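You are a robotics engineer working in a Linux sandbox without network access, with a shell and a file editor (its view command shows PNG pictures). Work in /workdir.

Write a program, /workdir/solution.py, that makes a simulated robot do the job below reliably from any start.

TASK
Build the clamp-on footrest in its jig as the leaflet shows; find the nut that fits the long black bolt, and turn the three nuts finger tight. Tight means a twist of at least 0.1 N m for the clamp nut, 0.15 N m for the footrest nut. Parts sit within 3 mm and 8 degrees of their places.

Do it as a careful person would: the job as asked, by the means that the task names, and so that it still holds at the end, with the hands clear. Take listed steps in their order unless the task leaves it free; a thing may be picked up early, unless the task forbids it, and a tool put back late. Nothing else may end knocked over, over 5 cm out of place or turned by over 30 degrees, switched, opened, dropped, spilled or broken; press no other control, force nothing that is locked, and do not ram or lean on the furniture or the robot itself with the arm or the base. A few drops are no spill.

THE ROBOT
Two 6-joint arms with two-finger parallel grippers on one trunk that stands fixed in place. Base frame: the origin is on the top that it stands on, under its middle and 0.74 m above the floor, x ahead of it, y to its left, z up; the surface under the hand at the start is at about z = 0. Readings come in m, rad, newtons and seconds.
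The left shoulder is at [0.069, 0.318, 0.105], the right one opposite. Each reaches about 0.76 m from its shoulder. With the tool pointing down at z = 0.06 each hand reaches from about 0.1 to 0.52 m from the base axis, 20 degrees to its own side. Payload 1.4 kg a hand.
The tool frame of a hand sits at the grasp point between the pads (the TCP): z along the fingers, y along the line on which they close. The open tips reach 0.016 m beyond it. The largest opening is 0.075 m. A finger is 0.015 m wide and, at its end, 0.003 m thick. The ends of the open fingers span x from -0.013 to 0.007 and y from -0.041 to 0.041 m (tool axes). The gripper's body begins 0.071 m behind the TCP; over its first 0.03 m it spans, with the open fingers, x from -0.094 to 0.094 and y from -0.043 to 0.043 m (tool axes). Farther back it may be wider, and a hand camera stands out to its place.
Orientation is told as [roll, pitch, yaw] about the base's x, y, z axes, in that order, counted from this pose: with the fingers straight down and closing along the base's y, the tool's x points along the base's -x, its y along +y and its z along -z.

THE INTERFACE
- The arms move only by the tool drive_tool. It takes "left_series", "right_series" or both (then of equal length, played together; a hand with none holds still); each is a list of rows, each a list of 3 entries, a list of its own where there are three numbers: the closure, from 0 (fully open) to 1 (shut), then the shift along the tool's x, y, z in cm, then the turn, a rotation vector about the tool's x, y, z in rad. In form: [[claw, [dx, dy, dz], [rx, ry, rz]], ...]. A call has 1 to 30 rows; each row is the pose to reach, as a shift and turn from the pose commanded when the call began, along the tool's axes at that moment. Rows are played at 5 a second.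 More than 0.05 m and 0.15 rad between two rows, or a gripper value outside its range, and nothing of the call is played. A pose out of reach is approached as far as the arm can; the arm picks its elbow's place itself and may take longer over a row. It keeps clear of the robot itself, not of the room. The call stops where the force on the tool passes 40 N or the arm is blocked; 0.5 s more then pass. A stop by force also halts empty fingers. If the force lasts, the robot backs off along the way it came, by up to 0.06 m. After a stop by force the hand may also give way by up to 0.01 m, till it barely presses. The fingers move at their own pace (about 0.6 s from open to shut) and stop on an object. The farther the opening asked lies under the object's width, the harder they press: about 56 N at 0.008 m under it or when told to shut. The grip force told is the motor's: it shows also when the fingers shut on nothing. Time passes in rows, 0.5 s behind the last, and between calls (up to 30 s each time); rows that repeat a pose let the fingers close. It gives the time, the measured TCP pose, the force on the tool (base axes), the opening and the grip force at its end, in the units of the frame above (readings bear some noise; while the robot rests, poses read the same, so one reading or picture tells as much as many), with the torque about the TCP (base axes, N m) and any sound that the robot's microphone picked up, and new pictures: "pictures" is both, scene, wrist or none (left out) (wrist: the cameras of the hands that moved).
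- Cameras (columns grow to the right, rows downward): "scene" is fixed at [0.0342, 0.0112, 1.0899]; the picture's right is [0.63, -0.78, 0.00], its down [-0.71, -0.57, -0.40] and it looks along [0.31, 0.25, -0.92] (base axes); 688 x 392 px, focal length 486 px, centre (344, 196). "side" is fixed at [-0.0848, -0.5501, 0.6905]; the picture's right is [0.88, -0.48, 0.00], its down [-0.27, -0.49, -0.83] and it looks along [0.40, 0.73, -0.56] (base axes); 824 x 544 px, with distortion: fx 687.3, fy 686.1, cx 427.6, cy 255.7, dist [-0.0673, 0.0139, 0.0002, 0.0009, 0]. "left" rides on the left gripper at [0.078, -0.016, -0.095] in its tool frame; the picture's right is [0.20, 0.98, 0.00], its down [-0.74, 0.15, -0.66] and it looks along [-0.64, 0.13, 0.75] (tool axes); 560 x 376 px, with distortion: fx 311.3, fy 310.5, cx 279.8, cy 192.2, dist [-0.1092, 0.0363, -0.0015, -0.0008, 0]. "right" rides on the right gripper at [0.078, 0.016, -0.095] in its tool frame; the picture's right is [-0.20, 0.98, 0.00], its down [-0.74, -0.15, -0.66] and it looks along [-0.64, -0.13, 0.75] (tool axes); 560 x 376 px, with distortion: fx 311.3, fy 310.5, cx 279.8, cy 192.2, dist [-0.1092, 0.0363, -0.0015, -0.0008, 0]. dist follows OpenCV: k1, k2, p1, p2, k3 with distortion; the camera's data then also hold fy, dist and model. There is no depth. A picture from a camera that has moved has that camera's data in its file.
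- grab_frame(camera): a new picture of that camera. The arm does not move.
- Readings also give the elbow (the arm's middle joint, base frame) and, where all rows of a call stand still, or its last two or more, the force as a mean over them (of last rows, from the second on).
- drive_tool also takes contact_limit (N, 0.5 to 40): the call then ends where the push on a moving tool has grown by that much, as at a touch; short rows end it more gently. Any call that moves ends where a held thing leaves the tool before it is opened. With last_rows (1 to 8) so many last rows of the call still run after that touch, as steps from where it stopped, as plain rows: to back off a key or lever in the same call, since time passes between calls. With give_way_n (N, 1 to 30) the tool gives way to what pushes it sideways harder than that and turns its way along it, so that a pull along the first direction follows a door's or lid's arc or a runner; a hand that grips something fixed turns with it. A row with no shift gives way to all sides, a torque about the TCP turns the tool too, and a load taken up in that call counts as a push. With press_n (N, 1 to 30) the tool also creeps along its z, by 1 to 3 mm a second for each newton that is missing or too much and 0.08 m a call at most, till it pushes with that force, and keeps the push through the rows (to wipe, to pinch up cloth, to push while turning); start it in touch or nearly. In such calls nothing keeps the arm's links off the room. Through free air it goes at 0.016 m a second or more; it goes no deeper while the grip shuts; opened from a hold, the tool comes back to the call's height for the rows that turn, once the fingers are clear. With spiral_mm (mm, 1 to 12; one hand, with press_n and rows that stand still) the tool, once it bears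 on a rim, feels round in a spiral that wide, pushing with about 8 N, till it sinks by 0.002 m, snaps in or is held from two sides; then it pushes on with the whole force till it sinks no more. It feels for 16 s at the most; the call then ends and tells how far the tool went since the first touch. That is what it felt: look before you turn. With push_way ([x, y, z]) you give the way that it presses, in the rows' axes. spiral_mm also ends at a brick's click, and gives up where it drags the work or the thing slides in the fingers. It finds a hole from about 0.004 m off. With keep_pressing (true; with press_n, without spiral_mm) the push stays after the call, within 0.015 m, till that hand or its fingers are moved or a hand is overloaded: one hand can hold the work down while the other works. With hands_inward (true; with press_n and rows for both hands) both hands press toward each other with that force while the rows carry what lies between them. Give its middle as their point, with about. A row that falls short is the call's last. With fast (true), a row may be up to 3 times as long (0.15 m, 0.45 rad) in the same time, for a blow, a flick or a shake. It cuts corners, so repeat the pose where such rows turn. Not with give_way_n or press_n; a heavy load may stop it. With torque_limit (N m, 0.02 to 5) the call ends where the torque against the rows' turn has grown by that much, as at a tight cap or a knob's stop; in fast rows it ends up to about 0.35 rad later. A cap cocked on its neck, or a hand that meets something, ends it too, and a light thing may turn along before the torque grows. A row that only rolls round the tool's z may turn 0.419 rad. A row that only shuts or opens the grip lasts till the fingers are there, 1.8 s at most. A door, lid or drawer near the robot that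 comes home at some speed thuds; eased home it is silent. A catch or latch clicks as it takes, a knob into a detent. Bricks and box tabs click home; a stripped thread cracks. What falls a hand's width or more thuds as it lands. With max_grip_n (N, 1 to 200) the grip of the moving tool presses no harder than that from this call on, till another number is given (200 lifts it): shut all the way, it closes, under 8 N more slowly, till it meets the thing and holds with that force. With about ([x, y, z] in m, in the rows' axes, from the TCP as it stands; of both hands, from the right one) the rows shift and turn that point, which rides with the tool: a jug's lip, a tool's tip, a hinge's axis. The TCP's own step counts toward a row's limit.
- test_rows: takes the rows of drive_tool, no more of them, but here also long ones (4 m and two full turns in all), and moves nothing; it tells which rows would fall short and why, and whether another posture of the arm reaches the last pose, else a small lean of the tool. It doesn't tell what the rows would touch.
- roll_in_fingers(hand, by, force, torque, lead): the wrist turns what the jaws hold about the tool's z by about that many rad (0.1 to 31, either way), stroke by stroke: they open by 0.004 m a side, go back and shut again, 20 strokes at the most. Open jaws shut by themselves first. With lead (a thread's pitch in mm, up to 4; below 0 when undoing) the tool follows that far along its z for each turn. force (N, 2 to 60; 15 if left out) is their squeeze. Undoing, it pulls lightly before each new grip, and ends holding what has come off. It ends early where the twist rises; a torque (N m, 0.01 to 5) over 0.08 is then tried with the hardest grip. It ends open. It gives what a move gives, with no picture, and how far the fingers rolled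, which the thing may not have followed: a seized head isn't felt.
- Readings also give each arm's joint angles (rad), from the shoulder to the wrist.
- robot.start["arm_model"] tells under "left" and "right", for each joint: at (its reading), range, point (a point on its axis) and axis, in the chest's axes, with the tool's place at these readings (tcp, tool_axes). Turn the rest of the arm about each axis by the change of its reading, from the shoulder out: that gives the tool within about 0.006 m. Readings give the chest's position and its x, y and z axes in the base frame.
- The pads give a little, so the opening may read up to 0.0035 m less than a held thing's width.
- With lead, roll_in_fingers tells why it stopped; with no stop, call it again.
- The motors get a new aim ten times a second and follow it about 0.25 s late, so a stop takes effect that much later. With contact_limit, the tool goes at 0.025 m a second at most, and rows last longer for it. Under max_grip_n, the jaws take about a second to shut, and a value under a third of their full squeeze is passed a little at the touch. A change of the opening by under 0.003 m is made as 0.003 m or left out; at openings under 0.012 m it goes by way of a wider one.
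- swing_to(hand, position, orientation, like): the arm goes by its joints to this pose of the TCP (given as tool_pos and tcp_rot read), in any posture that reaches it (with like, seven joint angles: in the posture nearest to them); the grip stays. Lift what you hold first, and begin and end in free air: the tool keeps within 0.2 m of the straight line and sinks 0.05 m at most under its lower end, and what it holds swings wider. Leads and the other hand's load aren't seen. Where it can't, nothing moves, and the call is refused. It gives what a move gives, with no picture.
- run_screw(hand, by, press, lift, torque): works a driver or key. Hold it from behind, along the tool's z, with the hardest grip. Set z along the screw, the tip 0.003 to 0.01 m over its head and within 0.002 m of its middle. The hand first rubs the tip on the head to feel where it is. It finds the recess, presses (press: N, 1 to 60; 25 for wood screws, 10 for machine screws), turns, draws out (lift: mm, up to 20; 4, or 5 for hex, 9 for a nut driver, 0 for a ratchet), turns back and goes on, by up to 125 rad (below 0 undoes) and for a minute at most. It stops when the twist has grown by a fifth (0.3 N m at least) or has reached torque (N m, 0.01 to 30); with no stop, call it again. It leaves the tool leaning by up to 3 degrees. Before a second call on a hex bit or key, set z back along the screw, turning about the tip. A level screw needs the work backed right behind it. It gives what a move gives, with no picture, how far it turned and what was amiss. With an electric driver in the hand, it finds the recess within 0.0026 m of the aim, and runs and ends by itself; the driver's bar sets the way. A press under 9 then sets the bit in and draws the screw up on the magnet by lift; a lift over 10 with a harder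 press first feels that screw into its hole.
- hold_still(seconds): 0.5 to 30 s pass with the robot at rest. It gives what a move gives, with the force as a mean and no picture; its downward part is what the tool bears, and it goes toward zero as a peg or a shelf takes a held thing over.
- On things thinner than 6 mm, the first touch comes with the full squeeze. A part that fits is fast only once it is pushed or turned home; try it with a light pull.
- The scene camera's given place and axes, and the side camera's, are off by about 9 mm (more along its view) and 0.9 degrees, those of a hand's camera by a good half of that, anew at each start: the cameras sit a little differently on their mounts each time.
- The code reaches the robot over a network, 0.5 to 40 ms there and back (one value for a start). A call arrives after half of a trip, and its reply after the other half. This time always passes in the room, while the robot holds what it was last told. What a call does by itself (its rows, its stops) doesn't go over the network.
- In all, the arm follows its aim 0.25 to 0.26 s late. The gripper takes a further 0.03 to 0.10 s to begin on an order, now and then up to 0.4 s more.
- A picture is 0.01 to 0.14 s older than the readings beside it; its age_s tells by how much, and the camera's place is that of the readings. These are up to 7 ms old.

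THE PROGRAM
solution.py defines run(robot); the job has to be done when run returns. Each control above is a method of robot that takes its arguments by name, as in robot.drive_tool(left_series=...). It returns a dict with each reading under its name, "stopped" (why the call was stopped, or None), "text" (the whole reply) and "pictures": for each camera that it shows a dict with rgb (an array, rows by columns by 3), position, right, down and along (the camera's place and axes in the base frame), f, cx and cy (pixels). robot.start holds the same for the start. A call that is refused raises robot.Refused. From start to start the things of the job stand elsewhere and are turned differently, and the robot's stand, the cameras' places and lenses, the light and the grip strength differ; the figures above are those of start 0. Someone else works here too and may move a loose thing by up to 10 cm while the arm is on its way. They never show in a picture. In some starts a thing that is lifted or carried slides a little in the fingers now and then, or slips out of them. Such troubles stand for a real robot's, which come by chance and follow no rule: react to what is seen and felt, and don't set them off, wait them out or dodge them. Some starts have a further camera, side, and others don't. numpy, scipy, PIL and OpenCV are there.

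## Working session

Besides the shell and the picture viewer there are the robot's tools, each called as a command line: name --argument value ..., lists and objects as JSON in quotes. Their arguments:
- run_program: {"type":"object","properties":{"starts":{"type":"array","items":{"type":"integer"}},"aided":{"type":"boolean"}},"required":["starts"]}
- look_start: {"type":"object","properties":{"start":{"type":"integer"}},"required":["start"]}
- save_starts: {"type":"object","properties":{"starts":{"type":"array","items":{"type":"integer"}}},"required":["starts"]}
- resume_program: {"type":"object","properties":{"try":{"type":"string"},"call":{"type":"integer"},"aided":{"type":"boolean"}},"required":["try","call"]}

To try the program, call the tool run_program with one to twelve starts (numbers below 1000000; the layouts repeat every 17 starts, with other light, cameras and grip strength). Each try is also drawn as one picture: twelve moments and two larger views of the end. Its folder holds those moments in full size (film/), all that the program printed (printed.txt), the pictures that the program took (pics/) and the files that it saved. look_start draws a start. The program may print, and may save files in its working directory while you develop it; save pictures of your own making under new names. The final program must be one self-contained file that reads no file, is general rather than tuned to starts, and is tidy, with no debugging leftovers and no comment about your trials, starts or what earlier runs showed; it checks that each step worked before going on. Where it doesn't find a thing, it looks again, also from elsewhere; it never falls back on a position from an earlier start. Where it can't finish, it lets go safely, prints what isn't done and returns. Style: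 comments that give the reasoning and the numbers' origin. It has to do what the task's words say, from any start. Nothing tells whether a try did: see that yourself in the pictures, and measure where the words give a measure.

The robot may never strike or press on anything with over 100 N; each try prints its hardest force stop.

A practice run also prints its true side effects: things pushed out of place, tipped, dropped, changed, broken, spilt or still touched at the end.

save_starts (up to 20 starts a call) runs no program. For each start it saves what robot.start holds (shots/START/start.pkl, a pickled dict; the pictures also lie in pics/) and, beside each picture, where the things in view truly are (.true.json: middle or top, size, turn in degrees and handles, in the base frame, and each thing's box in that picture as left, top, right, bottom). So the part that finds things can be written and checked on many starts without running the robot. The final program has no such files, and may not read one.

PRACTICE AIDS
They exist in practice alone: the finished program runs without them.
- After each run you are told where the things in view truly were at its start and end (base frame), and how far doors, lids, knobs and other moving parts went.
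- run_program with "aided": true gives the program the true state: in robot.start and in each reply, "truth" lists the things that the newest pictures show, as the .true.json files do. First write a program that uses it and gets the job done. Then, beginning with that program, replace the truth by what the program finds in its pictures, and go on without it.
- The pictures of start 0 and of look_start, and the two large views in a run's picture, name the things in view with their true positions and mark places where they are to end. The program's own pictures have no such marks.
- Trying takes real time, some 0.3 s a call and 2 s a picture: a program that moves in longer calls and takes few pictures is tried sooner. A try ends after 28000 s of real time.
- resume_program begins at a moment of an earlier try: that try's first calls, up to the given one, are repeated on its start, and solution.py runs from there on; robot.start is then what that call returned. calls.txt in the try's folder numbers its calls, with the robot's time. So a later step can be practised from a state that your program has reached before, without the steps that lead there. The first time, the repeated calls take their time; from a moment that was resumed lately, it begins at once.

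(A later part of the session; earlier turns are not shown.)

```bash
cd /workdir; cat src/d_view.py; cat t48.py; python3 t48.py 031 2>&1 | tail -40
```

```text
# ---------------------------------------------------------------------------------- pictures

class View:
    """A picture with its camera; T is the camera's pose (x right, y down, z along the view)."""

    def __init__(self, picture):
        self.rgb = np.asarray(picture["rgb"])
        self.focal = np.array([picture["f"], picture.get("fy", picture["f"])])
        self.middle = np.array([picture["cx"], picture["cy"]])
        self.lens = np.array(picture.get("dist", np.zeros(5)), float)
        self.T = pose(picture["position"], Rotation.from_matrix(
            np.transpose([picture["right"], picture["down"], picture["along"]])).as_rotvec())
        self.blind = np.zeros(self.rgb.shape[:2], bool)
        self.screens = []       # shapes that ride with the camera, and their poses in its frame
        self.load = None        # the shape of what its hand holds
        self.crept = np.eye(4)  # where the other hand's load was in this picture, against where it is now
        # The square root evens out edges in light and shade; two colour channels go with it.
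        root = np.sqrt(self.rgb.astype(np.float32) + 8) * 16
        grey = root.mean(2)
        self.image = np.dstack([grey, (root[..., 0] - root[..., 2]) / 2, root[..., 1] - grey])

    def grain(self):
        """The direction of the edge at each pixel, as a complex number with twice its angle, up to 1 long."""
        smooth = cv2.GaussianBlur(self.image, (0, 0), 0.7)
        slope = (cv2.Sobel(smooth, cv2.CV_32F, 1, 0) + 1j * cv2.Sobel(smooth, cv2.CV_32F, 0, 1)) / 8
        return ((slope ** 2).sum(2) / ((abs(slope) ** 2).sum(2) + 3 ** 2)).astype(np.complex64)

    def grains(self):
        """The grain spread over 0, 2, 4 and 8 pixels, and made up so that a lone edge is nearly as strong."""
        parts = np.dstack([self.grain.real, self.grain.imag])
        spread = [cv2.GaussianBlur(parts, (0, 0), s) @ np.complex64([1, 1j]) * (1 + s * s / 3) ** 0.5 for s in (2, 4, 8)]
        return np.array([self.grain] + [grain / np.maximum(abs(grain), 1) for grain in spread])

    def pixels(self, points):
        """Where points, given in the camera's frame, appear."""
        xy = points[..., :2] / np.maximum(points[..., 2:], 1e-3)
        x, y = np.moveaxis(np.clip(xy, -1.6, 1.6), -1, 0)
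        k1, k2, p1, p2 = self.lens[:4].tolist()
        r2 = x * x + y * y
        gain = 1 + k1 * r2 + k2 * r2 * r2
        gain += 2 * (p1 * y + p2 * x)
        (fx, fy), (cx, cy) = self.focal.tolist(), self.middle.tolist()
        return np.stack([(x * gain + p2 * r2) * fx + cx, (y * gain + p1 * r2) * fy + cy], -1)

    def project(self, points):
        return self.pixels(apply(inv(self.T), points))

    def read(self, image, pixels, *layers):
        u, v = np.moveaxis((pixels + 0.5).astype(int), -1, 0)
        return image[(*layers, v.clip(0, len(self.rgb) - 1), u.clip(0, self.rgb.shape[1] - 1))]

    def shows(self, pixels):
        (u, v), (rows, columns) = np.moveaxis(pixels, -1, 0), self.blind.shape
        return (u > 3) & (v > 3) & (u < columns - 4) & (v < rows - 4) & ~self.read(self.blind, pixels)

    def silhouette(self, shape, T):
        """The pixels that a shape covers, with T its pose in the camera's frame."""
        mask = np.zeros(self.blind.shape, np.uint8)
        for solid in shape.solids:
            points = apply(T, solid)
            if points[:, 2].max() > 0.01:
                hull = cv2.convexHull(np.round(self.pixels(points) * 8).astype(np.int32))
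                cv2.fillConvexPoly(mask, hull, 1, cv2.LINE_8, 3)
        return mask > 0

    def edges(self, shape, T, screens=()):
        """The edge points of a shape that show: on the shape, in the picture, and their normals.

        T and the poses of the screens, which are other things that may hide it, are in the camera's frame.
        """
        k = shape.seen(inv(T)[:3, 3])
        points = apply(T, shape.points[k])
        pixels = self.pixels(points)
        # Very near, the arm's error of a millimetre is too many pixels; a held part is free of that error.
        keep = self.shows(pixels) & (points[:, 2] > (0.03 if shape is self.load else 0.07))
        for other, S in [*screens, *self.screens]:
            back = inv(S)
            keep &= ~other.hides(back[:3, 3], apply(back, points), 0.3 * MM)
        k, points, pixels = k[keep], points[keep], pixels[keep]
        along = self.pixels(points + 1e-4 * shape.tangents[k] @ T[:3, :3].T) - pixels
        return shape.points[k], pixels, along[:, ::-1] * (-1, 1) / (norm(along, axis=1, keepdims=True) + 1e-12)

    def slopes(self, pixels, normals, offsets):
        """The picture's slope along the normals at these offsets, which are half a pixel apart."""
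        steps = np.arange(offsets[0] - 1, offsets[-1] + 1.01, 0.5)
        profile = 0
        for aside in (-1.2, 0, 1.2):
            at = (pixels + aside * normals[:, ::-1] * (-1, 1))[:, None] + steps[:, None] * normals[:, None]
            profile = profile + cv2.remap(self.image, at.astype(np.float32), None, cv2.INTER_CUBIC,
                                          borderMode=cv2.BORDER_REPLICATE)
        return norm(profile[:, 4:] - profile[:, :-4], axis=2) / 6

    def match(self, pixels, normals, reach):
        """How far along each normal the likeliest edge lies, and how much to trust it."""
        offsets = np.arange(-reach, reach + 0.01, 0.5)
        slope = self.slopes(pixels, normals, offsets)
        before, at, after = slope[:, :-2], slope[:, 1:-1], slope[:, 2:]
        merit = ((at >= before) & (at > after)) * at / (at + 4) * np.exp(-0.8 * (offsets[1:-1] / reach) ** 2)
        best = np.arange(len(pixels)), merit.argmax(1)
        a, b, c = before[best], at[best], after[best]
        offset = offsets[1:-1][best[1]] + 0.25 * np.clip((a - c) / np.minimum(a - 2 * b + c, -1e-6), -1, 1)
        return offset, (merit.max(1) > 0) * b * b / (b * b + 9)


def fit(sights, place, x, doubt, reaches, mean=None, noise=1.0):
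    """Find the numbers x that lay the shapes' edges on the edges in the pictures.

    sights lists (view, shape, screens), and place(x) gives each shape's pose in its camera's frame.
    doubt is the spread of x about the mean beforehand, and noise that of an edge in pixels. Edges
    are sought within each of the reaches in turn. Returns x and the share of edges that were found.
    """
    x = np.array(x, float)
    mean = x.copy() if mean is None else mean
    weight = np.diag(np.power(doubt, -2.0))
    found = 0
    for reach in reaches:
        poses = place(x)
        change = np.array([place(x + 1e-6 * e) - poses for e in np.eye(len(x))]) / 1e-6
        rows = []
        for i, (view, shape, screens) in enumerate(sights):
            points, pixels, normals = view.edges(shape, poses[i], screens)
            if len(points):
                at = apply(poses[i], points)
                pull = np.stack([((view.pixels(at + 1e-6 * e) - pixels) * normals).sum(1) for e in np.eye(3)], 1)
                J = np.einsum("ma,kma->mk", pull / 1e-6, apply(change[:, i], points))
                rows.append((J, *view.match(pixels, normals, reach)))
        if not rows:
            return x, 0
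        J, offset, trust = map(np.concatenate, zip(*rows))
        step = np.zeros(len(x))
        for _ in range(4):      # reweighting leaves out the edges that belong to something else
            w = trust / (1 + (4 * (offset - J @ step) / reach) ** 2) / noise ** 2
            step = np.linalg.solve(J.T @ (J * w[:, None]) + weight, J.T @ (w * offset) + weight @ (mean - x))
        x += step
        found = (trust * (abs(offset - J @ step) < 0.7)).sum() / max(len(trust), 30)
    return x, found


def locate(thing, views, doubt, reaches, others=(), pivot=None):
    """A thing's pose, refined within the doubt: shift and turn along the pivot's axes, or the base's at its middle."""
    pivot = pose(thing.centre) if pivot is None else pivot
    cameras, rest = inv([view.T for view in views]), inv(pivot) @ thing.T
    sights = [(view, thing.shape, [(other.shape, C @ other.T) for other in others if other is not thing])
              for view, C in zip(views, cameras)]
    x, _ = fit(sights, lambda x: cameras @ moved(pivot, x) @ rest, np.zeros(6), np.maximum(doubt, 1e-6), reaches, noise=2)
    return moved(pivot, x) @ rest


def measure(views, things, doubts, anchors=(), reaches=(4, 3, 2, 2), held=None, pivots=None):
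    """Refine the things' poses together with the cameras', which the anchors pin down.

    Each thing has a doubt: shift and turn along the axes of its pivot, by default its own frame.
    One of them may be held, and so rides with the first camera. Returns their poses and the cameras'.
    """
    poses = np.array([thing.T for thing in [*things, *anchors]])
    pivots = np.array([thing.T for thing in things] if pivots is None else pivots).reshape(-1, 4, 4)
    # A calibrated camera errs by about 1.5 mm and 0.006 rad, counted at what it looks at.
    spots = np.array([view.T for view in views]) @ up(0.16)
    doubt = np.r_[np.tile([1.5 * MM] * 3 + [0.006] * 3, len(views)), np.ravel(doubts)]
    rides = np.array([thing is held for thing in [*things, *anchors]])[:, None, None]
    crept = np.where(rides, np.array([view.crept for view in views])[:, None], np.eye(4))

    def unpack(x):
        x = x.reshape(-1, 6)
        cameras = moved(spots, x[:len(views)]) @ up(-0.16)
        now = np.concatenate([moved(pivots, x[len(views):]) @ inv(pivots) @ poses[:len(things)], poses[len(things):]])
        return np.where(rides, cameras[0] @ inv(views[0].T) @ now, now), cameras

    def place(x):
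        now, cameras = unpack(x)
        return (inv(cameras)[:, None] @ crept @ now).reshape(-1, 4, 4)

    shapes = [thing.shape for thing in [*things, *anchors]]
    sights = [(view, shape, [(other, T) for k, (other, T) in enumerate(zip(shapes, inv(view.T) @ poses)) if k != i])
              for view in views for i, shape in enumerate(shapes)]
    x, _ = fit(sights, place, np.zeros(len(doubt)), np.maximum(doubt, 1e-6), reaches, noise=2)
    now, cameras = unpack(x)
    return now[:len(things)], cameras


def scan(thing, views, shifts, turns=(np.eye(4),), others=(), slack=0):
    """Try the thing at these shifts (base axes) and turns (its own axes); edges may be off by the slack.

    Returns the best pose and its score: 1 if the pictures have an edge along all of its edges, 0 by chance.
    """
    best = thing.T, -1
    for turn in turns:
        T, total, count = thing.T @ turn, 0, 0
        for view in views:
            camera = inv(view.T)
            points, _, normals = view.edges(thing.shape, camera @ T,
                                            [(other.shape, camera @ other.T) for other in others if other is not thing])
            every = slice(None, None, len(points) // 120 + 1)
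            points = apply(camera @ T, points[every])
            at = view.pixels(np.float32(points) + np.float32(shifts @ camera[:3, :3].T)[:, None])
            grain = (view.read(view.grains, at, np.digitize(view.focal[0] * slack / points[:, 2], (1.4, 2.8, 5.6)))
                     if slack else view.read(view.grain, at))
            agree = (grain * (normals[every] @ (1, -1j)) ** 2).real
            total, count = total + (agree * view.shows(at)).sum(1), count + len(points)
        if count and total.max() / max(count, 40) > best[1]:
            best = pose(shifts[total.argmax()]) @ T, total.max() / max(count, 40)
    return best


def square(half, step, heights=(0,)):
    steps = np.arange(-round(half / step), round(half / step) + 1) * step
    return grid(steps, steps, heights)
# collects the views after each staged drop, with the truth
from rp import *; mm=lib.mm
import pickle
for run in sorted(glob.glob('runs/'+sys.argv[1]+'*')):
    drops=[l.split() for l in open(run+'/notes.txt') if l.startswith('DROP')]; i=-1; prev=None; got=None; seated=[]
    for n,k,r,job,R in stream(run):
        if n=='note:check': seated=k['things'] if got is None else seated
        if n=='drive_tool' and 'left_series' in k:
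            s=k['left_series']; still=len(s)==2 and not np.any(s[0][1])
            if still and s[0][0]==1 and prev=='open' and 'max_grip_n' in k and r['left_width']<.003 and i+1<len(drops) and abs(r['left_tool_pos'][2]-eval(drops[i+1][-3])[2]/1000)<.12:
                i+=1; got=[]; kind=' '.join(drops[i][1:-4]); at=np.array(eval(drops[i][-3]))/1000
            prev='open' if still and s[0][0]<1 else None
        if n=='grab_frame' and k['camera']=='left' and got is not None:
            got.append(true_of(run,job,r,kind,at))
            if len(got)==5:
                g=[x for x in got if x[1]['tilt']>=0]; p,t=g[-1] if g else got[0]
                print(run[-3:],kind,drops[i][-4],'from',mm(apply(inv(job.jig.T),at[None])[0]),'to',mm(apply(inv(job.jig.T),p[None])[0]),t['tilt'],t.get('yaw'),'call',r['_n']); got=None
137 U-bolt 1.0 from [-0.9,29.4,67.5] to [0.0,28.0,43.0] 6 -90.0 call 188
138 tube 0.0 from [66.5,192.4,49.5] to [158.0,196.0,14.0] 26 -2.0 call 235
140 tube 1.0 from [2.9,27.2,113.6] to [-23.0,24.0,40.0] 34 89.0 call 250
143 U-bolt 0.0 from [-116.0,149.7,45.7] to [-115.0,149.0,34.0] 14 -90.0 call 187
144 U-bolt 1.0 from [1.2,28.9,70.2] to [17.0,14.0,27.0] 78 155.0 call 183
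146 U-bolt 0.5 from [-70.8,118.5,91.8] to [-71.0,117.0,30.0] 0 -90.0 call 197
146 bracket 0.5 from [-50.0,-27.6,134.6] to [-79.0,-71.0,9.0] 24 -82.0 call 386
146 rubber 1.0 from [0.8,-43.8,187.9] to [0.0,-45.0,98.0] 0 29.0 call 592
147 bolt 0.85 from [5.9,-36.2,130.7] to [-73.0,-176.0,8.0] 92 -172.0 call 135
147 saddle 0.0 from [108.8,51.1,25.1] to [116.0,52.0,7.0] 0 -95.0 call 428
147 clamp nut 0.85 from [3.0,39.4,168.3] to [1.0,8.0,74.0] 2 -108.0 call 714
148 U-bolt 0.5 from [-59.2,112.8,92.1] to [-60.0,111.0,30.0] 0 -90.0 call 196
148 bracket 0.0 from [-143.9,-59.3,48.0] to [-169.0,-69.0,3.0] 180 -58.0 call 494
150 tube 1.0 from [0.9,28.1,113.2] to [4.0,26.0,41.0] 21 91.0 call 278
```

```bash
cd /workdir; for r in runs/031*; do echo "== $r"; grep -v '^ ' $r/notes.txt | grep -v checkpoint | cut -c1-170 | tail -n +2 | head -24; done | head -c 14000
```

```text
== runs/031_start137
near bolt [('[223.8,458.8,52.5]', np.float32(0.38358718))]
calibrated 10 0.51
inspect bolt 3 [0.06] bolt [234.8,447.8,0.0] 0.0
inspect bolt 3 [0.77] bolt [109.5,542.9,0.0] 0.0
bolt plan 0.00 pitch -0.1 [-2.6,0.0,60.0] slant 0
inspect U-bolt 3 [0.57] U-bolt [233.1,585.5,3.0] 0.0
U-bolt plan 0.00 pitch -0.1 [-0.0,-2.6,59.0] slant 0
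DROP U-bolt 1.0 [347.7,461.6,67.5] jig [-0.8,29.4]
Trouble: test drop
TROUBLE dropped at [344.6,461.3,126.3]
seek U-bolt 0.14 5 [('[494.6,560.0,4.0]', 0.52), ('[490.4,538.7,4.0]', 0.47), ('[495.8,474.4,4.0]', 0.36)]
inspect U-bolt 3 [0.3] U-bolt [487.0,594.9,4.0] 1.57
inspect U-bolt 0 [0.] U-bolt [491.4,534.2,4.0] 1.57
Trouble: the U-bolt is out of reach
seek U-bolt 0.14 5 [('[499.0,454.0,4.0]', 0.27), ('[496.5,505.5,4.0]', 0.23), ('[488.7,540.2,4.0]', 0.23)]
seek U-bolt 0.28 17 [('[339.4,657.7,33.5]', 0.34), ('[445.9,355.0,33.5]', 0.3), ('[282.9,750.0,4.0]', 0.29)]
seek U-bolt 0.5 34 [('[345.1,95.3,4.0]', 0.55), ('[342.2,14.8,4.0]', 0.53), ('[377.0,-91.9,33.5]', 0.52)]
inspect U-bolt 3 [0.35] U-bolt [312.1,94.6,4.0] 1.57
bring left U-bolt 0.00 lean 0.10 slant 0 width 46.0
put down U-bolt [196.8,518.3,4.0] 1.57
inspect U-bolt 3 [0.35] U-bolt [202.6,511.3,4.0] 1.57
U-bolt plan 1.05 pitch -1.0 [-0.0,12.0,46.8] slant 0
Trouble: the left hand has come down on something
put down U-bolt [179.6,543.4,0.0] 0.0
== runs/031_start138
near bolt []
calibrated 10 0.59
inspect bolt 3 [0.74] bolt [250.7,391.8,0.0] 0.0
bolt plan 0.01 pitch -0.2 [-2.6,-1.5,60.4] slant 0
inspect U-bolt 3 [0.52] U-bolt [233.1,284.2,3.0] 0.0
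U-bolt plan 0.00 pitch -0.1 [-0.0,-2.6,59.0] slant 0
inspect tube 3 [0.84] tube [415.1,324.0,14.0] 0.0
tube plan 0.08 pitch -0.1 [19.5,0.0,9.0] slant 0
DROP tube 0.0 [413.9,326.3,49.5] jig [66.4,192.4]
Trouble: test drop
TROUBLE dropped at [415.3,345.6,58.3]
seek tube 0.14 5 [('[505.4,331.7,14.0]', 1.11)]
inspect tube 3 [0.82] tube [505.5,330.8,14.0] 0.0
inspect tube 3 [0.8] tube [506.0,328.4,14.0] 0.0
Trouble: the tube is out of reach
inspect tube 3 [0.82] tube [505.4,331.3,14.0] 0.0
inspect tube 3 [0.83] tube [505.7,329.0,14.0] 0.0
Trouble: the tube is out of reach
inspect tube 3 [0.82] tube [505.4,331.3,14.0] 0.0
inspect tube 3 [0.8] tube [505.9,328.5,14.0] 0.0
Trouble: the tube is out of reach
inspect tube 3 [0.82] tube [505.3,331.0,14.0] 0.0
inspect tube 3 [0.81] tube [506.0,328.8,14.0] 0.0
Trouble: the tube is out of reach
== runs/031_start140
near bolt [('[223.8,141.2,52.5]', np.float32(0.35743237))]
calibrated 10 0.63
inspect bolt 3 [0.1] bolt [212.8,143.2,0.0] 0.0
inspect bolt 3 [0.75] bolt [362.2,367.7,0.0] 0.0
bolt plan 0.01 pitch -0.2 [-2.9,-0.8,75.4] slant 0
inspect U-bolt 3 [0.55] U-bolt [233.9,282.0,3.0] 0.0
U-bolt plan 0.00 pitch -0.1 [-0.0,-2.6,59.0] slant 0
inspect tube 3 [0.83] tube [132.0,131.3,14.0] 0.0
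tube plan 0.09 pitch -0.1 [19.5,0.0,9.0] slant 0
DROP tube 1.0 [353.3,158.1,113.6] jig [2.9,27.2]
Trouble: test drop
TROUBLE dropped at [372.7,158.2,121.7]
seek tube 0.14 5 [('[270.2,88.3,14.0]', 0.25)]
seek tube 0.28 17 []
seek tube 0.5 35 []
Trouble: no tube is to be seen
seek tube 0.14 5 []
seek tube 0.28 16 []
seek tube 0.5 34 []
Trouble: no tube is to be seen
seek tube 0.14 4 [('[283.4,128.9,14.0]', 0.15)]
seek tube 0.28 17 [('[269.5,114.3,14.0]', 0.31)]
seek tube 0.5 35 []
Trouble: no tube is to be seen
== runs/031_start142
near bolt []
calibrated 10 0.56
inspect bolt 3 [0.72] bolt [239.4,379.3,0.0] 0.0
bolt plan 0.00 pitch -0.1 [-2.6,0.0,60.0] slant 0
DROP bolt 1.0 [345.6,85.4,91.5] jig [-4.2,-44.7]
Trouble: test drop
put down bolt [239.3,379.6,-0.0] 0.0
Trouble: the left hand has come down on something
put down bolt [239.3,379.6,-0.0] 0.0
Trouble: the left hand has come down on something
put down bolt [239.3,379.6,-0.0] 0.0
Trouble: the left hand has come down on something
put down bolt [239.3,379.6,-0.0] 0.0
Trouble: the left hand has come down on something
put down bolt [239.3,379.6,-0.0] 0.0
Trouble: the left hand has come down on something
put down bolt [239.3,379.6,-0.0] 0.0
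Trouble: the left hand has come down on something
put down bolt [239.3,379.6,-0.0] 0.0
Trouble: the left hand has come down on something
FAILED bolt given up after 8 tries
put down bolt [239.3,379.6,-0.0] 0.0
Trouble: the left hand has come down on something
put down bolt [239.3,379.6,-0.0] 0.0
== runs/031_start143
near bolt []
calibrated 10 0.53
inspect bolt 3 [0.73] bolt [191.2,565.0,0.0] 0.0
bolt plan 0.00 pitch -0.1 [-1.9,-1.9,60.0] slant 0
inspect U-bolt 3 [0.49] U-bolt [235.0,586.7,3.0] 0.0
U-bolt plan 0.00 pitch -0.1 [-0.0,-2.6,59.0] slant 0
DROP U-bolt 0.0 [235.0,583.7,45.7] jig [-116.0,149.6]
Trouble: test drop
TROUBLE dropped at [232.6,584.7,105.1]
seek U-bolt 0.14 5 [('[235.1,588.9,33.5]', 0.52), ('[141.6,462.6,4.0]', 0.26), ('[287.1,754.9,4.0]', 0.25)]
inspect U-bolt 3 [0.32] U-bolt [236.0,585.0,3.0] 0.0
seek U-bolt 0.28 16 [('[142.7,464.1,4.0]', 0.32), ('[-78.7,684.0,33.5]', 0.21), ('[235.0,589.0,33.5]', 0.19)]
seek U-bolt 0.5 34 [('[342.0,11.1,4.0]', 0.54), ('[338.1,94.3,4.0]', 0.53), ('[208.6,-91.3,33.5]', 0.47)]
inspect U-bolt 3 [0.36] U-bolt [365.7,35.9,4.0] 1.57
U-bolt plan 0.37 pitch -1.1 [0.0,12.2,39.5] slant 0
Trouble: something is in the fingers' way at the U-bolt
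inspect U-bolt 3 [0.35] U-bolt [371.2,43.0,4.0] 1.57
U-bolt plan 1.15 pitch -1.1 [9.5,12.2,39.5] slant 0
Trouble: something is in the fingers' way at the U-bolt
inspect U-bolt 3 [0.35] U-bolt [373.0,44.1,4.0] 1.57
U-bolt plan 1.66 pitch -1.1 [-9.5,12.2,39.5] slant 0
Trouble: something is in the fingers' way at the U-bolt
inspect U-bolt 3 [0.34] U-bolt [326.8,-7.9,4.0] 1.57
seek U-bolt 0.14 5 [('[337.7,99.4,4.0]', 0.58), ('[351.8,14.0,4.0]', 0.5), ('[315.5,102.7,33.5]', 0.44)]
== runs/031_start144
near bolt [('[201.0,346.6,52.5]', np.float32(0.51428723))]
calibrated 10 0.59
inspect bolt 3 [0.77] bolt [199.7,349.5,-0.0] 0.0
bolt plan 0.01 pitch -0.2 [-2.6,-1.5,60.4] slant 0
inspect U-bolt 3 [0.54] U-bolt [232.7,283.3,3.0] 0.0
U-bolt plan 0.00 pitch -0.1 [-0.0,-2.6,59.0] slant 0
DROP U-bolt 1.0 [350.4,160.3,70.2] jig [1.2,28.9]
Trouble: test drop
TROUBLE dropped at [347.2,160.6,129.1]
seek U-bolt 0.14 4 [('[231.5,160.0,4.0]', 0.47), ('[483.9,145.5,4.0]', 0.28), ('[459.9,-3.8,33.5]', 0.22)]
inspect U-bolt 3 [0.28] U-bolt [240.8,184.2,4.0] 1.57
seek U-bolt 0.28 17 [('[328.3,366.6,4.0]', 0.41), ('[316.6,352.3,33.5]', 0.38), ('[194.7,449.9,4.0]', 0.36)]
inspect U-bolt 3 [0.27] U-bolt [289.3,365.3,4.0] 1.57
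inspect U-bolt 3 [0.1] U-bolt [321.6,352.3,3.0] 0.0
inspect U-bolt 3 [0.26] U-bolt [163.3,452.7,4.0] 1.57
seek U-bolt 0.5 35 [('[324.0,-194.0,33.5]', 0.6), ('[339.3,-206.9,4.0]', 0.59), ('[348.6,-288.1,4.0]', 0.58)]
inspect U-bolt 3 [0.17] U-bolt [324.7,-192.1,3.0] 0.0
inspect U-bolt 3 [0.32] U-bolt [370.0,-210.1,4.0] 1.57
bring left U-bolt 0.56 lean 0.70 slant 0 width 46.0
Trouble: the U-bolt has moved
inspect U-bolt 3 [0.29] U-bolt [318.9,-202.7,4.0] 1.57
bring left U-bolt 0.61 lean 0.70 slant 0 width 55.5
put down U-bolt [181.6,44.7,4.0] 1.57
inspect U-bolt 3 [0.33] U-bolt [183.8,50.7,4.0] 1.57
== runs/031_start146
near bolt []
calibrated 10 0.6
inspect bolt 3 [0.75] bolt [266.9,295.8,0.0] 0.0
bolt plan 0.01 pitch -0.2 [-2.1,-2.1,75.4] slant 0
inspect U-bolt 3 [0.61] U-bolt [183.2,232.4,3.0] 0.0
U-bolt plan 0.00 pitch -0.1 [-0.0,-2.6,59.0] slant 0
DROP U-bolt 0.5 [228.6,198.3,91.8] jig [-70.8,118.5]
Trouble: test drop
TROUBLE dropped at [226.1,197.9,150.6]
seek U-bolt 0.14 4 [('[226.8,197.6,33.5]', 0.82), ('[245.8,177.9,33.5]', 0.35), ('[207.4,173.0,33.5]', 0.32)]
inspect U-bolt 3 [0.52] U-bolt [226.8,197.0,3.0] 0.0
U-bolt plan 0.00 pitch -0.1 [-0.0,-2.6,59.0] slant 0
inspect tube 3 [0.85] tube [74.0,104.5,14.0] 0.0
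tube plan 0.08 pitch -0.1 [19.5,0.0,9.0] slant 0
inspect saddle 3 [0.77] saddle [353.6,308.0,-0.0] 0.0
saddle plan 0.04 pitch -0.3 [-3.4,0.0,21.6] slant 0
inspect bracket 3 [0.71] bracket [178.3,48.7,6.4] 0.12
bracket plan 0.11 pitch -0.4 [-11.6,0.0,12.7] slant 0
DROP bracket 0.5 [248.9,52.1,134.6] jig [-50.0,-27.6]
Trouble: test drop
TROUBLE dropped at [250.5,63.1,149.0]
seek bracket 0.14 5 [('[220.3,7.8,10.1]', 1.07), ('[234.3,68.5,15.0]', 0.5), ('[232.6,8.4,15.0]', 0.43)]
inspect bracket 3 [0.8] bracket [221.0,8.4,6.9] 0.41
bracket plan 1.62 pitch -0.4 [-11.6,0.0,16.2] slant 0
== runs/031_start147
near bolt [('[191.3,361.0,52.5]', np.float32(0.4802142))]
calibrated 10 0.53
inspect bolt 3 [0.74] bolt [191.7,362.1,0.0] 0.0
bolt plan 0.01 pitch -0.2 [-2.9,-0.8,60.4] slant 0
DROP bolt 0.85 [353.5,95.5,130.7] jig [5.9,-36.3]
Trouble: test drop
TROUBLE dropped at [346.1,98.4,208.1]
seek bolt 0.14 4 [('[253.5,51.7,7.9]', 0.44), ('[227.1,46.0,7.9]', 0.44), ('[407.6,112.7,7.9]', 0.37)]
inspect bolt 3 [0.3] bolt [268.1,-0.1,9.8] 1.61
inspect bolt 3 [0.29] bolt [210.2,89.2,9.8] 1.61
inspect bolt 3 [0.41] bolt [401.6,57.8,9.8] 1.61
inspect bolt 3 [0.34] bolt [401.8,59.4,9.8] 1.61
Trouble: the bolt is out of reach
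seek bolt 0.14 4 [('[272.1,-39.2,7.9]', 0.28), ('[257.4,-11.4,52.5]', 0.26), ('[254.8,52.1,7.9]', 0.25)]
seek bolt 0.28 14 [('[274.1,-43.7,7.9]', 1.05), ('[120.3,72.8,7.9]', 0.64), ('[279.9,-87.4,52.5]', 0.35)]
inspect bolt 3 [0.74] bolt [269.5,7.7,9.8] 1.61
bring left bolt 0.02 lean 0.10 slant 0 width 12.0
put down bolt [380.8,395.5,9.8] 1.61
inspect bolt 3 [0.78] bolt [380.3,398.1,9.8] 1.61
bring left bolt 0.20 lean 0.50 slant 0 width 12.0
put down bolt [379.3,343.1,0.0] 0.0
inspect bolt 3 [0.74] bolt [378.6,343.0,0.0] 0.0
bolt plan 0.01 pitch -0.2 [-2.9,-0.8,75.4] slant 0
inspect U-bolt 3 [0.48] U-bolt [233.6,283.7,3.0] 0.0
== runs/031_start148
near bolt []
calibrated 10 0.61
inspect bolt 3 [0.65] bolt [278.9,352.4,0.0] 0.0
bolt plan 0.01 pitch -0.2 [-2.6,-1.5,60.4] slant 0
inspect U-bolt 3 [0.59] U-bolt [233.7,286.8,3.0] 0.0
U-bolt plan 0.00 pitch -0.1 [-0.0,-2.6,59.0] slant 0
DROP U-bolt 0.5 [287.4,245.9,92.1] jig [-59.1,112.9]
Trouble: test drop
TROUBLE dropped at [284.8,245.8,150.8]
seek U-bolt 0.14 5 [('[287.4,245.7,33.5]', 0.76), ('[307.5,243.8,4.0]', 0.3), ('[313.4,247.5,4.0]', 0.29)]
inspect U-bolt 3 [0.55] U-bolt [287.0,245.6,3.0] 0.0
U-bolt plan 0.00 pitch -0.1 [-0.0,-2.6,59.0] slant 0
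seek tube 0.14 4 [('[189.6,207.7,14.0]', 0.33), ('[192.5,208.4,14.0]', 0.32), ('[206.2,212.0,14.0]', 0.25)]
seek tube 0.28 18 [('[188.3,209.3,14.0]', 1.1)]
inspect tube 3 [0.84] tube [191.4,209.1,14.0] 0.0
tube plan 0.10 pitch -0.1 [19.5,0.0,9.0] slant 0
inspect saddle 3 [0.79] saddle [79.0,176.2,0.0] 0.0
bring left saddle 0.24 lean 0.20 slant 0 width 61.6
put down saddle [116.9,23.8,0.0] 0.0
inspect saddle 3 [0.83] saddle [117.6,24.2,0.0] 0.0
saddle plan 0.15 pitch -0.4 [-23.0,0.0,21.7] slant 0
inspect bracket 3 [0.81] bracket [202.4,73.6,8.9] 0.55
bracket plan 1.41 pitch -0.6 [14.3,0.0,15.9] slant 0
DROP bracket 0.0 [201.3,74.4,48.0] jig [-143.9,-59.3]
== runs/031_start150
near bolt [('[128.6,438.8,52.5]', np.float32(0.5366661))]
calibrated 10 0.5
inspect bolt 3 [0.75] bolt [128.1,439.9,0.0] 0.0
bolt plan 0.00 pitch -0.1 [-1.9,-1.9,60.0] slant 0
inspect U-bolt 3 [0.59] U-bolt [233.6,384.9,3.0] 0.0
U-bolt plan 0.00 pitch -0.1 [-0.0,-2.6,59.0] slant 0
inspect tube 3 [0.85] tube [279.1,322.3,14.0] 0.0
bring left tube 0.08 lean 0.10 slant 0 width 28.0
put down tube [139.3,43.2,14.0] 0.0
inspect tube 3 [0.84] tube [139.0,48.0,14.0] 0.0
tube plan 0.08 pitch -0.1 [19.5,0.0,9.0] slant 0
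DROP tube 1.0 [348.9,260.1,113.2] jig [0.9,28.2]
Trouble: test drop
TROUBLE dropped at [367.8,260.1,121.9]
seek tube 0.14 5 []
seek tube 0.28 18 []
seek tube 0.5 36 []
Trouble: no tube is to be seen
seek tube 0.14 5 []
seek tube 0.28 17 []
seek tube 0.5 35 []
Trouble: no tube is to be seen
seek tube 0.14 5 []
seek tube 0.28 16 []
```

```bash
cd /workdir; cat src/b_shapes.py | sed -n 1,203p
```

```text
# ---------------------------------------------------------------------------------- shapes

def ring(radius, z, x=0, y=0, n=24):
    angle = np.arange(n) * 2 * PI / n
    return np.c_[x + radius * np.cos(angle), y + radius * np.sin(angle), np.full(n, float(z))]


def cylinder(radius, z0, z1, x=0, y=0, n=24):
    return np.vstack([ring(radius, z0, x, y, n), ring(radius, z1, x, y, n)])


def box(x0, x1, y0, y1, z0, z1):
    return grid((x0, x1), (y0, y1), (z0, z1))


class Shape:
    """Convex solids with points along their edges.

    Of smooth solids only the outline shows. Holes are loops on the top or, at z = 0, on the underside;
    grooves are loops round the z axis, and lines show from the +x side.
    """

    def __init__(self, solids, holes=(), smooth=(), grooves=(), lines=(), step=1.2, flush=False):
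        self.solids = [points * MM for points in list(solids) + list(smooth)]
        self.corners = np.vstack(self.solids)
        self.planes, edges = [], []
        for k, points in enumerate(self.solids):
            hull = ConvexHull(points)
            self.planes.append(np.unique(hull.equations.round(6), axis=0))
            faces = hull.equations[:, :3]
            for f, (corners, neighbours) in enumerate(zip(hull.simplices, hull.neighbors)):
                for j, g in enumerate(neighbours):
                    cos = faces[f] @ faces[g]
                    if g > f and cos < 0.9999 and (k < len(solids) or cos > 0.8):
                        edges.append([*points[np.delete(corners, j)], faces[f], faces[g]])
        for loop in holes:
            normal = (0, 0, 1 if loop[0, 2] else -1)
            edges += [[a * MM, b * MM, normal, normal] for a, b in zip(loop, np.roll(loop, 1, 0))]
        for loop in grooves:
            outward = loop * (1, 1, 0) / norm(loop[:, :2], axis=1)[:, None]
            edges += [[a * MM, b * MM, n, n] for a, b, n in zip(loop, np.roll(loop, 1, 0), outward)]
        for line in lines:
            edges += [[a * MM, b * MM, (1, 0, 0), (1, 0, 0)] for a, b in zip(line, line[1:])]
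        a, b, left, right = np.transpose(edges, (1, 0, 2))
        length = norm(b - a, axis=1)
        count = np.maximum(1, np.round(length / (step * MM))).astype(int)
        e = np.repeat(np.arange(len(a)), count)
        along = np.concatenate([(np.arange(n) + 0.5) / n for n in count])
        points = a[e] + (b - a)[e] * along[:, None]
        self.balls = [self.ball(solid) for solid in self.solids]
        self.centre, self.radius = self.ball(self.corners)
        if flush:       # the solids join without a step, so that the edges of their joints do not show
            inside = [self.distance(points + 0.3 * MM * (s * left + t * right)[e], MM) < 0 for s, t in ((1, -1), (-1, 1))]
            shows = ~np.any(inside, 0)
            points, e = points[shows], e[shows]
        self.points = points
        self.tangents = ((b - a) / length[:, None])[e]
        self.faces = np.stack([left[e], right[e]])
        cos = (left * right).sum(1)[e]
        self.sharp = (cos < 0.8) | (cos > 0.99999)

    @staticmethod
    def ball(points):
        centre = (points.max(0) + points.min(0)) / 2
        return centre, norm(points - centre, axis=1).max()

    def hides(self, eye, points, grow):
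        """Which points lie behind the solids, grown by so much, as seen from the eye."""
        length = norm(points - eye, axis=1)
        rays = (points - eye) / length[:, None]
        hidden = np.zeros(len(points), bool)
        for planes, (centre, radius) in zip(self.planes, self.balls):
            off = centre - eye
            k = np.flatnonzero((off @ off - (rays @ off) ** 2 < (radius + abs(grow)) ** 2) & ~hidden)
            slope = rays[k] @ planes[:, :3].T + 1e-12
            cut = (grow - planes[:, :3] @ eye - planes[:, 3]) / slope
            enter, leave = np.where(slope < 0, cut, 0).max(1), np.where(slope > 0, cut, 9).min(1)
            hidden[k] = (enter < leave) & (enter < length[k])
        return hidden

    def seen(self, eye):
        """The edge points that show from the eye: sharp edges that face it, and the outline."""
        rays = eye - self.points
        a, b = (self.faces * rays).sum(2) / norm(rays, axis=1)
        k = np.flatnonzero(np.where(self.sharp, np.maximum(a, b) > 0.05, a * b < 0))
        return k[~self.hides(eye, self.points[k], -0.15 * MM)]

    def distance(self, points, within):
        """How far the points are from the solids (at least; negative inside), up to 'within'."""
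        out = np.full(len(points), float(within))
        near = np.flatnonzero(((points - self.centre) ** 2).sum(1) < (self.radius + within) ** 2)
        for planes, (centre, radius) in zip(self.planes, self.balls):
            k = near[((points[near] - centre) ** 2).sum(1) < (radius + within) ** 2]
            out[k] = np.minimum(out[k], (points[k] @ planes[:, :3].T + planes[:, 3]).max(1))
        return out


# The sizes below were measured on the parts with the calibrated hand camera. Each part has its
# origin in the middle of its underside and its length along x; the tube's is in its middle.
LEG = 19                # half the distance between the U-bolt's legs
U_Y, POST_Y = 27.5, -44.5       # where the U-bolt and the long bolt stand in the jig
BRACKET_HOLES = ((4.5, -45.5), (4.5, -7.5), (7.4, 45.5))


def jig_shape():
    solids = [box(-63.7, 63.7, -72.15, 72.15, 0, 11.8), cylinder(17.9, 11.8, 46.5, y=POST_Y, n=32),
              cylinder(18, 46.5, 54, y=POST_Y, n=6)]
    for s in (-1, 1):
        solids += [box(s * 58.4, s * 60.9, U_Y - 20, U_Y + 20, 11.8, 34),                 # a cradle's end
                   box(-8.9, 8.9, U_Y + s * 25.4, U_Y + s * 29, 11.8, 36)]                # a fork's back
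        for t in (-1, 1):
            solids += [box(s * 46.1, s * 58.4, U_Y + t * 14.5, U_Y + t * 20, 11.8, 33.2),  # their sides
                       box(s * 4.3, s * 8.9, U_Y + t * 15.5, U_Y + t * 25.4, 11.8, 33.1),
                       cylinder(4.3, 11.8, 15.1, s * 56, t * 64.5, 6)]                     # a screw
    return Shape(solids, [ring(12.86, 54, y=POST_Y, n=6)], step=2.5)


def u_bolt_shape():
    rings = [apply(about("y", a), ring(4, 0, x=LEG, n=16)) + (0, 0, 23) for a in np.linspace(0, PI, 11)]
    return Shape([cylinder(4, 60, 61, s * LEG, n=16) for s in (-1, 1)],
                 smooth=[cylinder(4, 23, 60, s * LEG, n=16) for s in (-1, 1)]
                 + [np.vstack(pair) for pair in zip(rings, rings[1:])])


def saddle_shape():
    """A block with a notch for the tube in its underside."""
    end = np.array([(x, y, z) for x, z in ((4, 14), (4, 6.3), (12.5, 0), (29.1, 0), (29.1, 14)) for y in (-11.1, 11.1)])
    return Shape([end, end * (-1, 1, 1), box(-4, 4, -11.1, 11.1, 6.3, 14)],
                 [ring(4.35, z, s * LEG) for s in (-1, 1) for z in (0, 14)], flush=True)


def rubber_shape(width=34, grooves=()):
    """It squashes to the width between the fingers."""
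    squash = (1, width / 34, 1)
    return Shape([np.vstack([cylinder(16.9, 1.5, 70.5, n=32), cylinder(14.2, 0, 72, n=32)]) * squash],
                 [ring(6.8, 72) * squash], grooves=[ring(16.9, z, n=32) * squash for z in grooves])


def nut_shape(flange, corner, hole, height):
    return Shape([cylinder(flange, 0, 1.8), cylinder(corner, 1.8, height, n=6)], [ring(hole, z) for z in (0, height)], step=0.8)


def finger_shape():
    """The finger on the tool's +y side, with its inner face at y = 0: (z, back edge, thickness)."""
    cuts = [(14.5, -6, 2.7), (3, -14.8, 4.7), (-17, -33, 9.5), (-37, -51, 17.5), (-55, -80, 25), (-68, -94, 25)]
    layers = [box(back, 6.3, 0, thick, z, z)[::2] for z, back, thick in cuts]
    return Shape([np.vstack(pair) for pair in zip(layers, layers[1:])])


def open_fingers_outline():
    """The open fingers' outline as their camera sees it: each one's outer front and inner back edge."""
    front = [(6.2, 22.4, -48.2), (6.3, 15.9, -32.7), (6.4, 8.5, -15.5), (6, 7, -9.4), (6.4, 4.5, 3.2), (6, 3, 13.1)]
    back = [(5, 0, 14.5), (-6.1, -0.1, 13.5), (-8.8, -0.2, 10.1), (-18.2, -0.1, 0), (-28.9, 0.7, -11.9),
            (-40.8, 1.5, -25), (-51.3, 2.2, -36.7)]
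    lines = [np.add(line, (0, 37.5, 0)) * (1, s, 1) for line in (front, back) for s in (-1, 1)]
    return Shape([box(-94, -84, -10, 10, -90, -71)], lines=lines, step=2)


JIG = jig_shape()
FINGER = finger_shape()
OPEN_FINGERS = open_fingers_outline()
WALL = Shape([box(0, 100, -1000, 1000, 0, 900)], step=100)
TIP = 14.5 * MM         # how far the fingertips reach beyond the TCP
SHAPES = {
    "bolt": Shape([cylinder(11, 0, 7.5, n=6), cylinder(6, 7.5, 105)]),
    "U-bolt": u_bolt_shape(),
    "tube": Shape([cylinder(r, -half, half, n=32)[:, [2, 0, 1]] for r, half in ((14, 52), (13.9, 55))]),
    "saddle": saddle_shape(),
    "bracket": Shape([np.vstack([cylinder(15, 0, 6, s * 45.5) for s in (-1, 1)])],
                     [ring(r, z, x) for r, x in BRACKET_HOLES for z in (0, 6)]),
    "rubber": rubber_shape(),
    "washer": Shape([cylinder(16, 0, 3, n=32)], [ring(7.5, 3)]),
    "clamp nut": nut_shape(8.9, 7.45, 4.3, 11),
    "footrest nut": nut_shape(13, 11, 7, 14),           # M12, as the long bolt is
    "oversize nut": nut_shape(15, 12.8, 8.4, 15),
    "undersize nut": nut_shape(11.5, 9.5, 6.2, 13),
    "rest": Shape([box(-39, 39, -21.2, 21.2, 0, 2.8)] + [box(s * 39, s * 44.5, -21.2, 21.2, 0, 10) for s in (-1, 1)]),
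    "puck": Shape([cylinder(10, 0, 10)]),               # the wooden blocks under the bracket and the washer
    # A3 card that leans back at 63 degrees; its origin is in the middle of its front edge.
    "leaflet": Shape([np.array([(x, y, z) for x, z in ((0, 0), (135, 265), (193, 0)) for y in (-210, 210)], float)], step=6),
}


class Thing:
    """A shape at a pose."""

    def __init__(self, kind, T, shape=None):
        self.kind, self.T, self.shape = kind, T, shape or SHAPES[kind]
        self.score = 0          # how well it fits the pictures
        self.rests = None       # of a loose thing: the ways in which it may be lying
        self.rest = np.eye(4)   # and the one in which it does
        self.sure = False       # whether it has been seen from near

    @property
    def centre(self):
        return apply(self.T, self.shape.centre[None])[0]

    @property
    def place(self):
        """The level pose on the table under its middle."""
        return pose(self.centre * (1, 1, 0)) @ about("z", yaw_of(self.T @ inv(self.rest)))
```

```bash
cd /workdir; grep -n "DROP clamp" runs/031_start147/notes.txt; awk '/DROP clamp/{f=1} f' runs/031_start147/notes.txt | cut -c1-190 | head -50; cat rp.py | head -60
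```

```text
165:DROP clamp nut 0.85 [351.6,171.2,168.3] jig [3.0,39.4]
DROP clamp nut 0.85 [351.6,171.2,168.3] jig [3.0,39.4]
Trouble: test drop
TROUBLE dropped at [351.4,171.7,195.2]
 seated clamp nut 0.65 [0.9,0.3,6.5] tilt 0.01
seek clamp nut 0.14 5 [('[348.7,27.4,7.7]', 0.76), ('[395.3,-3.3,5.5]', 0.52), ('[312.9,272.8,5.5]', 0.39)]
inspect clamp nut 3 [0.55 0.41] clamp nut [355.2,24.4,9.2] 1.84
bring left clamp nut 0.69 lean 0.70 slant 0 width 19.4
 over 0.42 [3.0,3.0,0.0]
 at [-0.3,0.1,2.0] 0.5 [-2.5, 0.7, 4.5]
 held 0.58 0.39 0.5 -0.5
put down clamp nut [176.8,44.4,4.6] 0.54
 held 0.49 0.45 0.5 -0.5
inspect clamp nut 3 [0.4  0.34] clamp nut [176.6,37.5,0.0] 0.0
clamp nut plan 0.00 pitch -0.1 [-1.7,0.0,20.5] slant 0
 over 0.54 [0.0,1.0,0.0]
 at [0.4,-1.3,1.7] 5.5 [-0.9, 2.7, -0.1]
 held 0.50 0.50 -0.5 -0.5
 sight 0.46 S [-0.4,0.4,-0.3] [-4.1,-0.5,-1.0] arm [-0.3,-0.1,-0.5] [0.2,0.9,-1.0]
 sight 0.44  [-0.0,-0.0,0.1] [-0.3,-0.1,0.1] arm [-0.2,0.6,0.4] [-0.2,0.9,-1.1]
  miss [-1.1,-0.0,0.6]
 sight 0.44  [0.0,0.0,-0.1] [-0.4,0.0,0.6] arm [-0.0,0.8,0.6] [-0.7,0.8,-1.3]
  miss [2.2,-0.4,0.8]
 sight 0.52  [0.1,-0.0,-0.1] [-0.4,0.3,-0.2] arm [-0.2,0.7,-0.1] [-0.7,0.9,-1.4]
  miss [-0.4,0.5,-1.9]
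  caught [-2.6,1.8,1.8] 0 [-1.6, 0.3, 6.0]
 sight 0.45 S [-0.2,-0.0,-0.4] [0.3,-73.0,0.6] arm [-0.3,0.7,-0.6] [-0.5,0.7,-1.1]
  in True [0.0,0.0,0.0] [2.5,-1.8,-2.1]
 nut on [-1.8,48.3,71.7,1000.0] 11
 seated clamp nut 0.14 [-3.3,-3.1,1.9] tilt 0.00
 seated clamp nut 0.12 [-3.0,-1.5,1.4] tilt 0.00
Trouble: the clamp nut is not in its seat
 seated clamp nut 0.67 [0.0,-0.3,6.5] tilt 0.00
 seated clamp nut 0.19 [-0.3,2.2,1.0] tilt 0.00
 seated clamp nut 0.16 [-2.9,3.4,1.4] tilt 0.01
seek clamp nut 0.14 5 [('[188.5,-99.6,7.7]', 0.26), ('[356.5,34.4,7.7]', 0.25), ('[10.1,-66.6,5.5]', 0.18)]
seek clamp nut 0.28 17 [('[396.0,-10.5,5.5]', 0.49), ('[314.7,299.4,5.5]', 0.48), ('[289.2,361.7,5.5]', 0.43)]
inspect clamp nut 3 [0.37 0.75] puck [398.6,-5.8,-0.0] 0.0
inspect clamp nut 3 [0.19 0.19] clamp nut [310.4,297.0,-0.0] 0.0
inspect clamp nut 3 [0.22 0.31] puck [285.0,366.2,-0.0] 0.0
seek clamp nut 0.5 35 [('[229.5,-392.4,7.7]', 0.55), ('[204.8,-401.6,7.7]', 0.52), ('[205.4,-371.2,7.7]', 0.45)]
inspect clamp nut 3 [0.21 0.16] clamp nut [230.5,-399.0,9.2] 1.84
inspect clamp nut 3 [0.28 0.17] clamp nut [210.8,-406.4,9.2] 1.84
inspect clamp nut 3 [0.27 0.11] clamp nut [215.1,-407.7,9.2] 1.84
bring right clamp nut 1.33 lean 0.50 slant 0 width 65.0
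 over 0.06 [-3.0,-3.0,0.0]
Trouble: the clamp nut has moved
 seated clamp nut 0.66 [0.1,-0.2,6.6] tilt 0.00
 seated clamp nut 0.22 [1.0,2.1,-2.3] tilt 0.00
 seated clamp nut 0.16 [-3.0,0.5,-0.1] tilt 0.00
inspect clamp nut 3 [0.26 0.29] puck [217.0,-415.0,0.0] 0.0
# offline replay of the sights
from offl import *
import re,os
N={'clamp u-bolt':'U-bolt','long black footrest bolt':'bolt','crash bar tube':'tube','clamp saddle':'saddle','footrest bracket':'bracket','footrest rubber':'rubber','footrest washer':'washer','clamp nut':'clamp nut','footrest nut':'footrest nut'}
class Rob:
    def __init__(s): s.pics={}; s.n=0; s.notes=[]
    def grab_frame(s,camera): return s.pics[camera]
    def note(s,tag,**k): s.notes.append(k)
lib.note=lambda *a,**k: None
lib.mm=lambda v: str(np.round(np.asarray(v)*1000,1).tolist()).replace(' ','')
def load_job(run):
    ck=run[5:]+'/s0'
    if not os.path.exists(run+'/s0.ck'): ck=re.search(r'resumed (\S+)',open(run+'/printed.txt').read())[1]
    R=Rob(); job=dev.restore(ck,R,vars(lib)); job.hand.other,job.helper.other=job.helper,job.hand
    return job,R
def stream(run):
    """yields (name,k,r,job,R) with both hands read"""
    job,R=load_job(run); f=open(run+'/log.pkl','rb')
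    while True:
        try: n,k,r=pickle.load(f)
        except EOFError: return
        if 'left_joint angles' in r:
            for h in job.hands: h.read(r)
        if n=='grab_frame': R.pics[k['camera']]=r; R.last=r
        yield n,k,r,job,R
def true_of(run,job,r,kind,near):
    J=truth(int(run.split('start')[1]))[1]; G=job.jig.T@inv(pose(J))
    tr=[(apply(G,np.array([t['centre']]))[0],t) for t in r.get('truth',[]) if N.get(t['name'])==kind]
    return min(tr,key=lambda p:norm(p[0]-near)) if tr else (np.full(3,np.nan),{'tilt':-1})
def replay(run,kinds=None):
    """runs Job.sight anew on each logged sight; yields (kind,first,old pose,new note,truth)"""
    first=True
    for n,k,r,job,R in stream(run):
        if n=='note:over': first=True
        if n=='note:sight2' and (not kinds or k['part'][0] in kinds):
            kind=k['part'][0]; h=job.hand
            if first:
                h.held=Thing(kind,k['before']); h.held_width=h.width; h.error=job.helper.error=np.eye(4)
                if kind=='rubber': h.held.shape=rubber_shape(h.width/MM,range(9,64,9))
            th=[Thing(a,T) for a,T in k['things'] if a!='jig']; job.seated=th
            job.sight(th[-1] if k['onto'] else None,k.get('touching',False)); new=R.notes[-1]
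            yield kind,first,k,new,true_of(run,job,R.last,kind,Thing(kind,k['part'][1]).centre),job,R
            first=False
if __name__=='__main__':
    for run in sorted(glob.glob('runs/'+sys.argv[1]+'*')):
        line=''; E=[]
        for kind,first,k,new,(c,t),job,R in replay(run,sys.argv[2:]):
            if first: print(line[:200]) if line else 0; line=run[-2:]+' %-5s'%kind[:5]
            T=new['part'][1]; e=(Thing(kind,T).centre-c)*1000; E.append([*e,np.degrees(tilt_of(T))-t['tilt']])
            line+=' %.0f,%.0f,%.0f/%.0f'%(*(np.round(e)+0.),round(E[-1][3])+0.)
        print(line[:200]); print('mean',np.nanmean(E,0),'std',np.nanstd(E,0))
def draw2(k,R,rad=.06,size=300,off=(0,0,0)):
    out=[]; part=Thing(*k['part']); oth=[Thing(a,T,JIG if a=='jig' else None) for a,T in k['things']]
    for side,C in zip(('left','right'),k['cameras']):
        out.append(draw_sight(dict(k,camera=C,view=C),R.pics[side],rad,size,part.centre-part.T[:3,3]+off))
    return out
```

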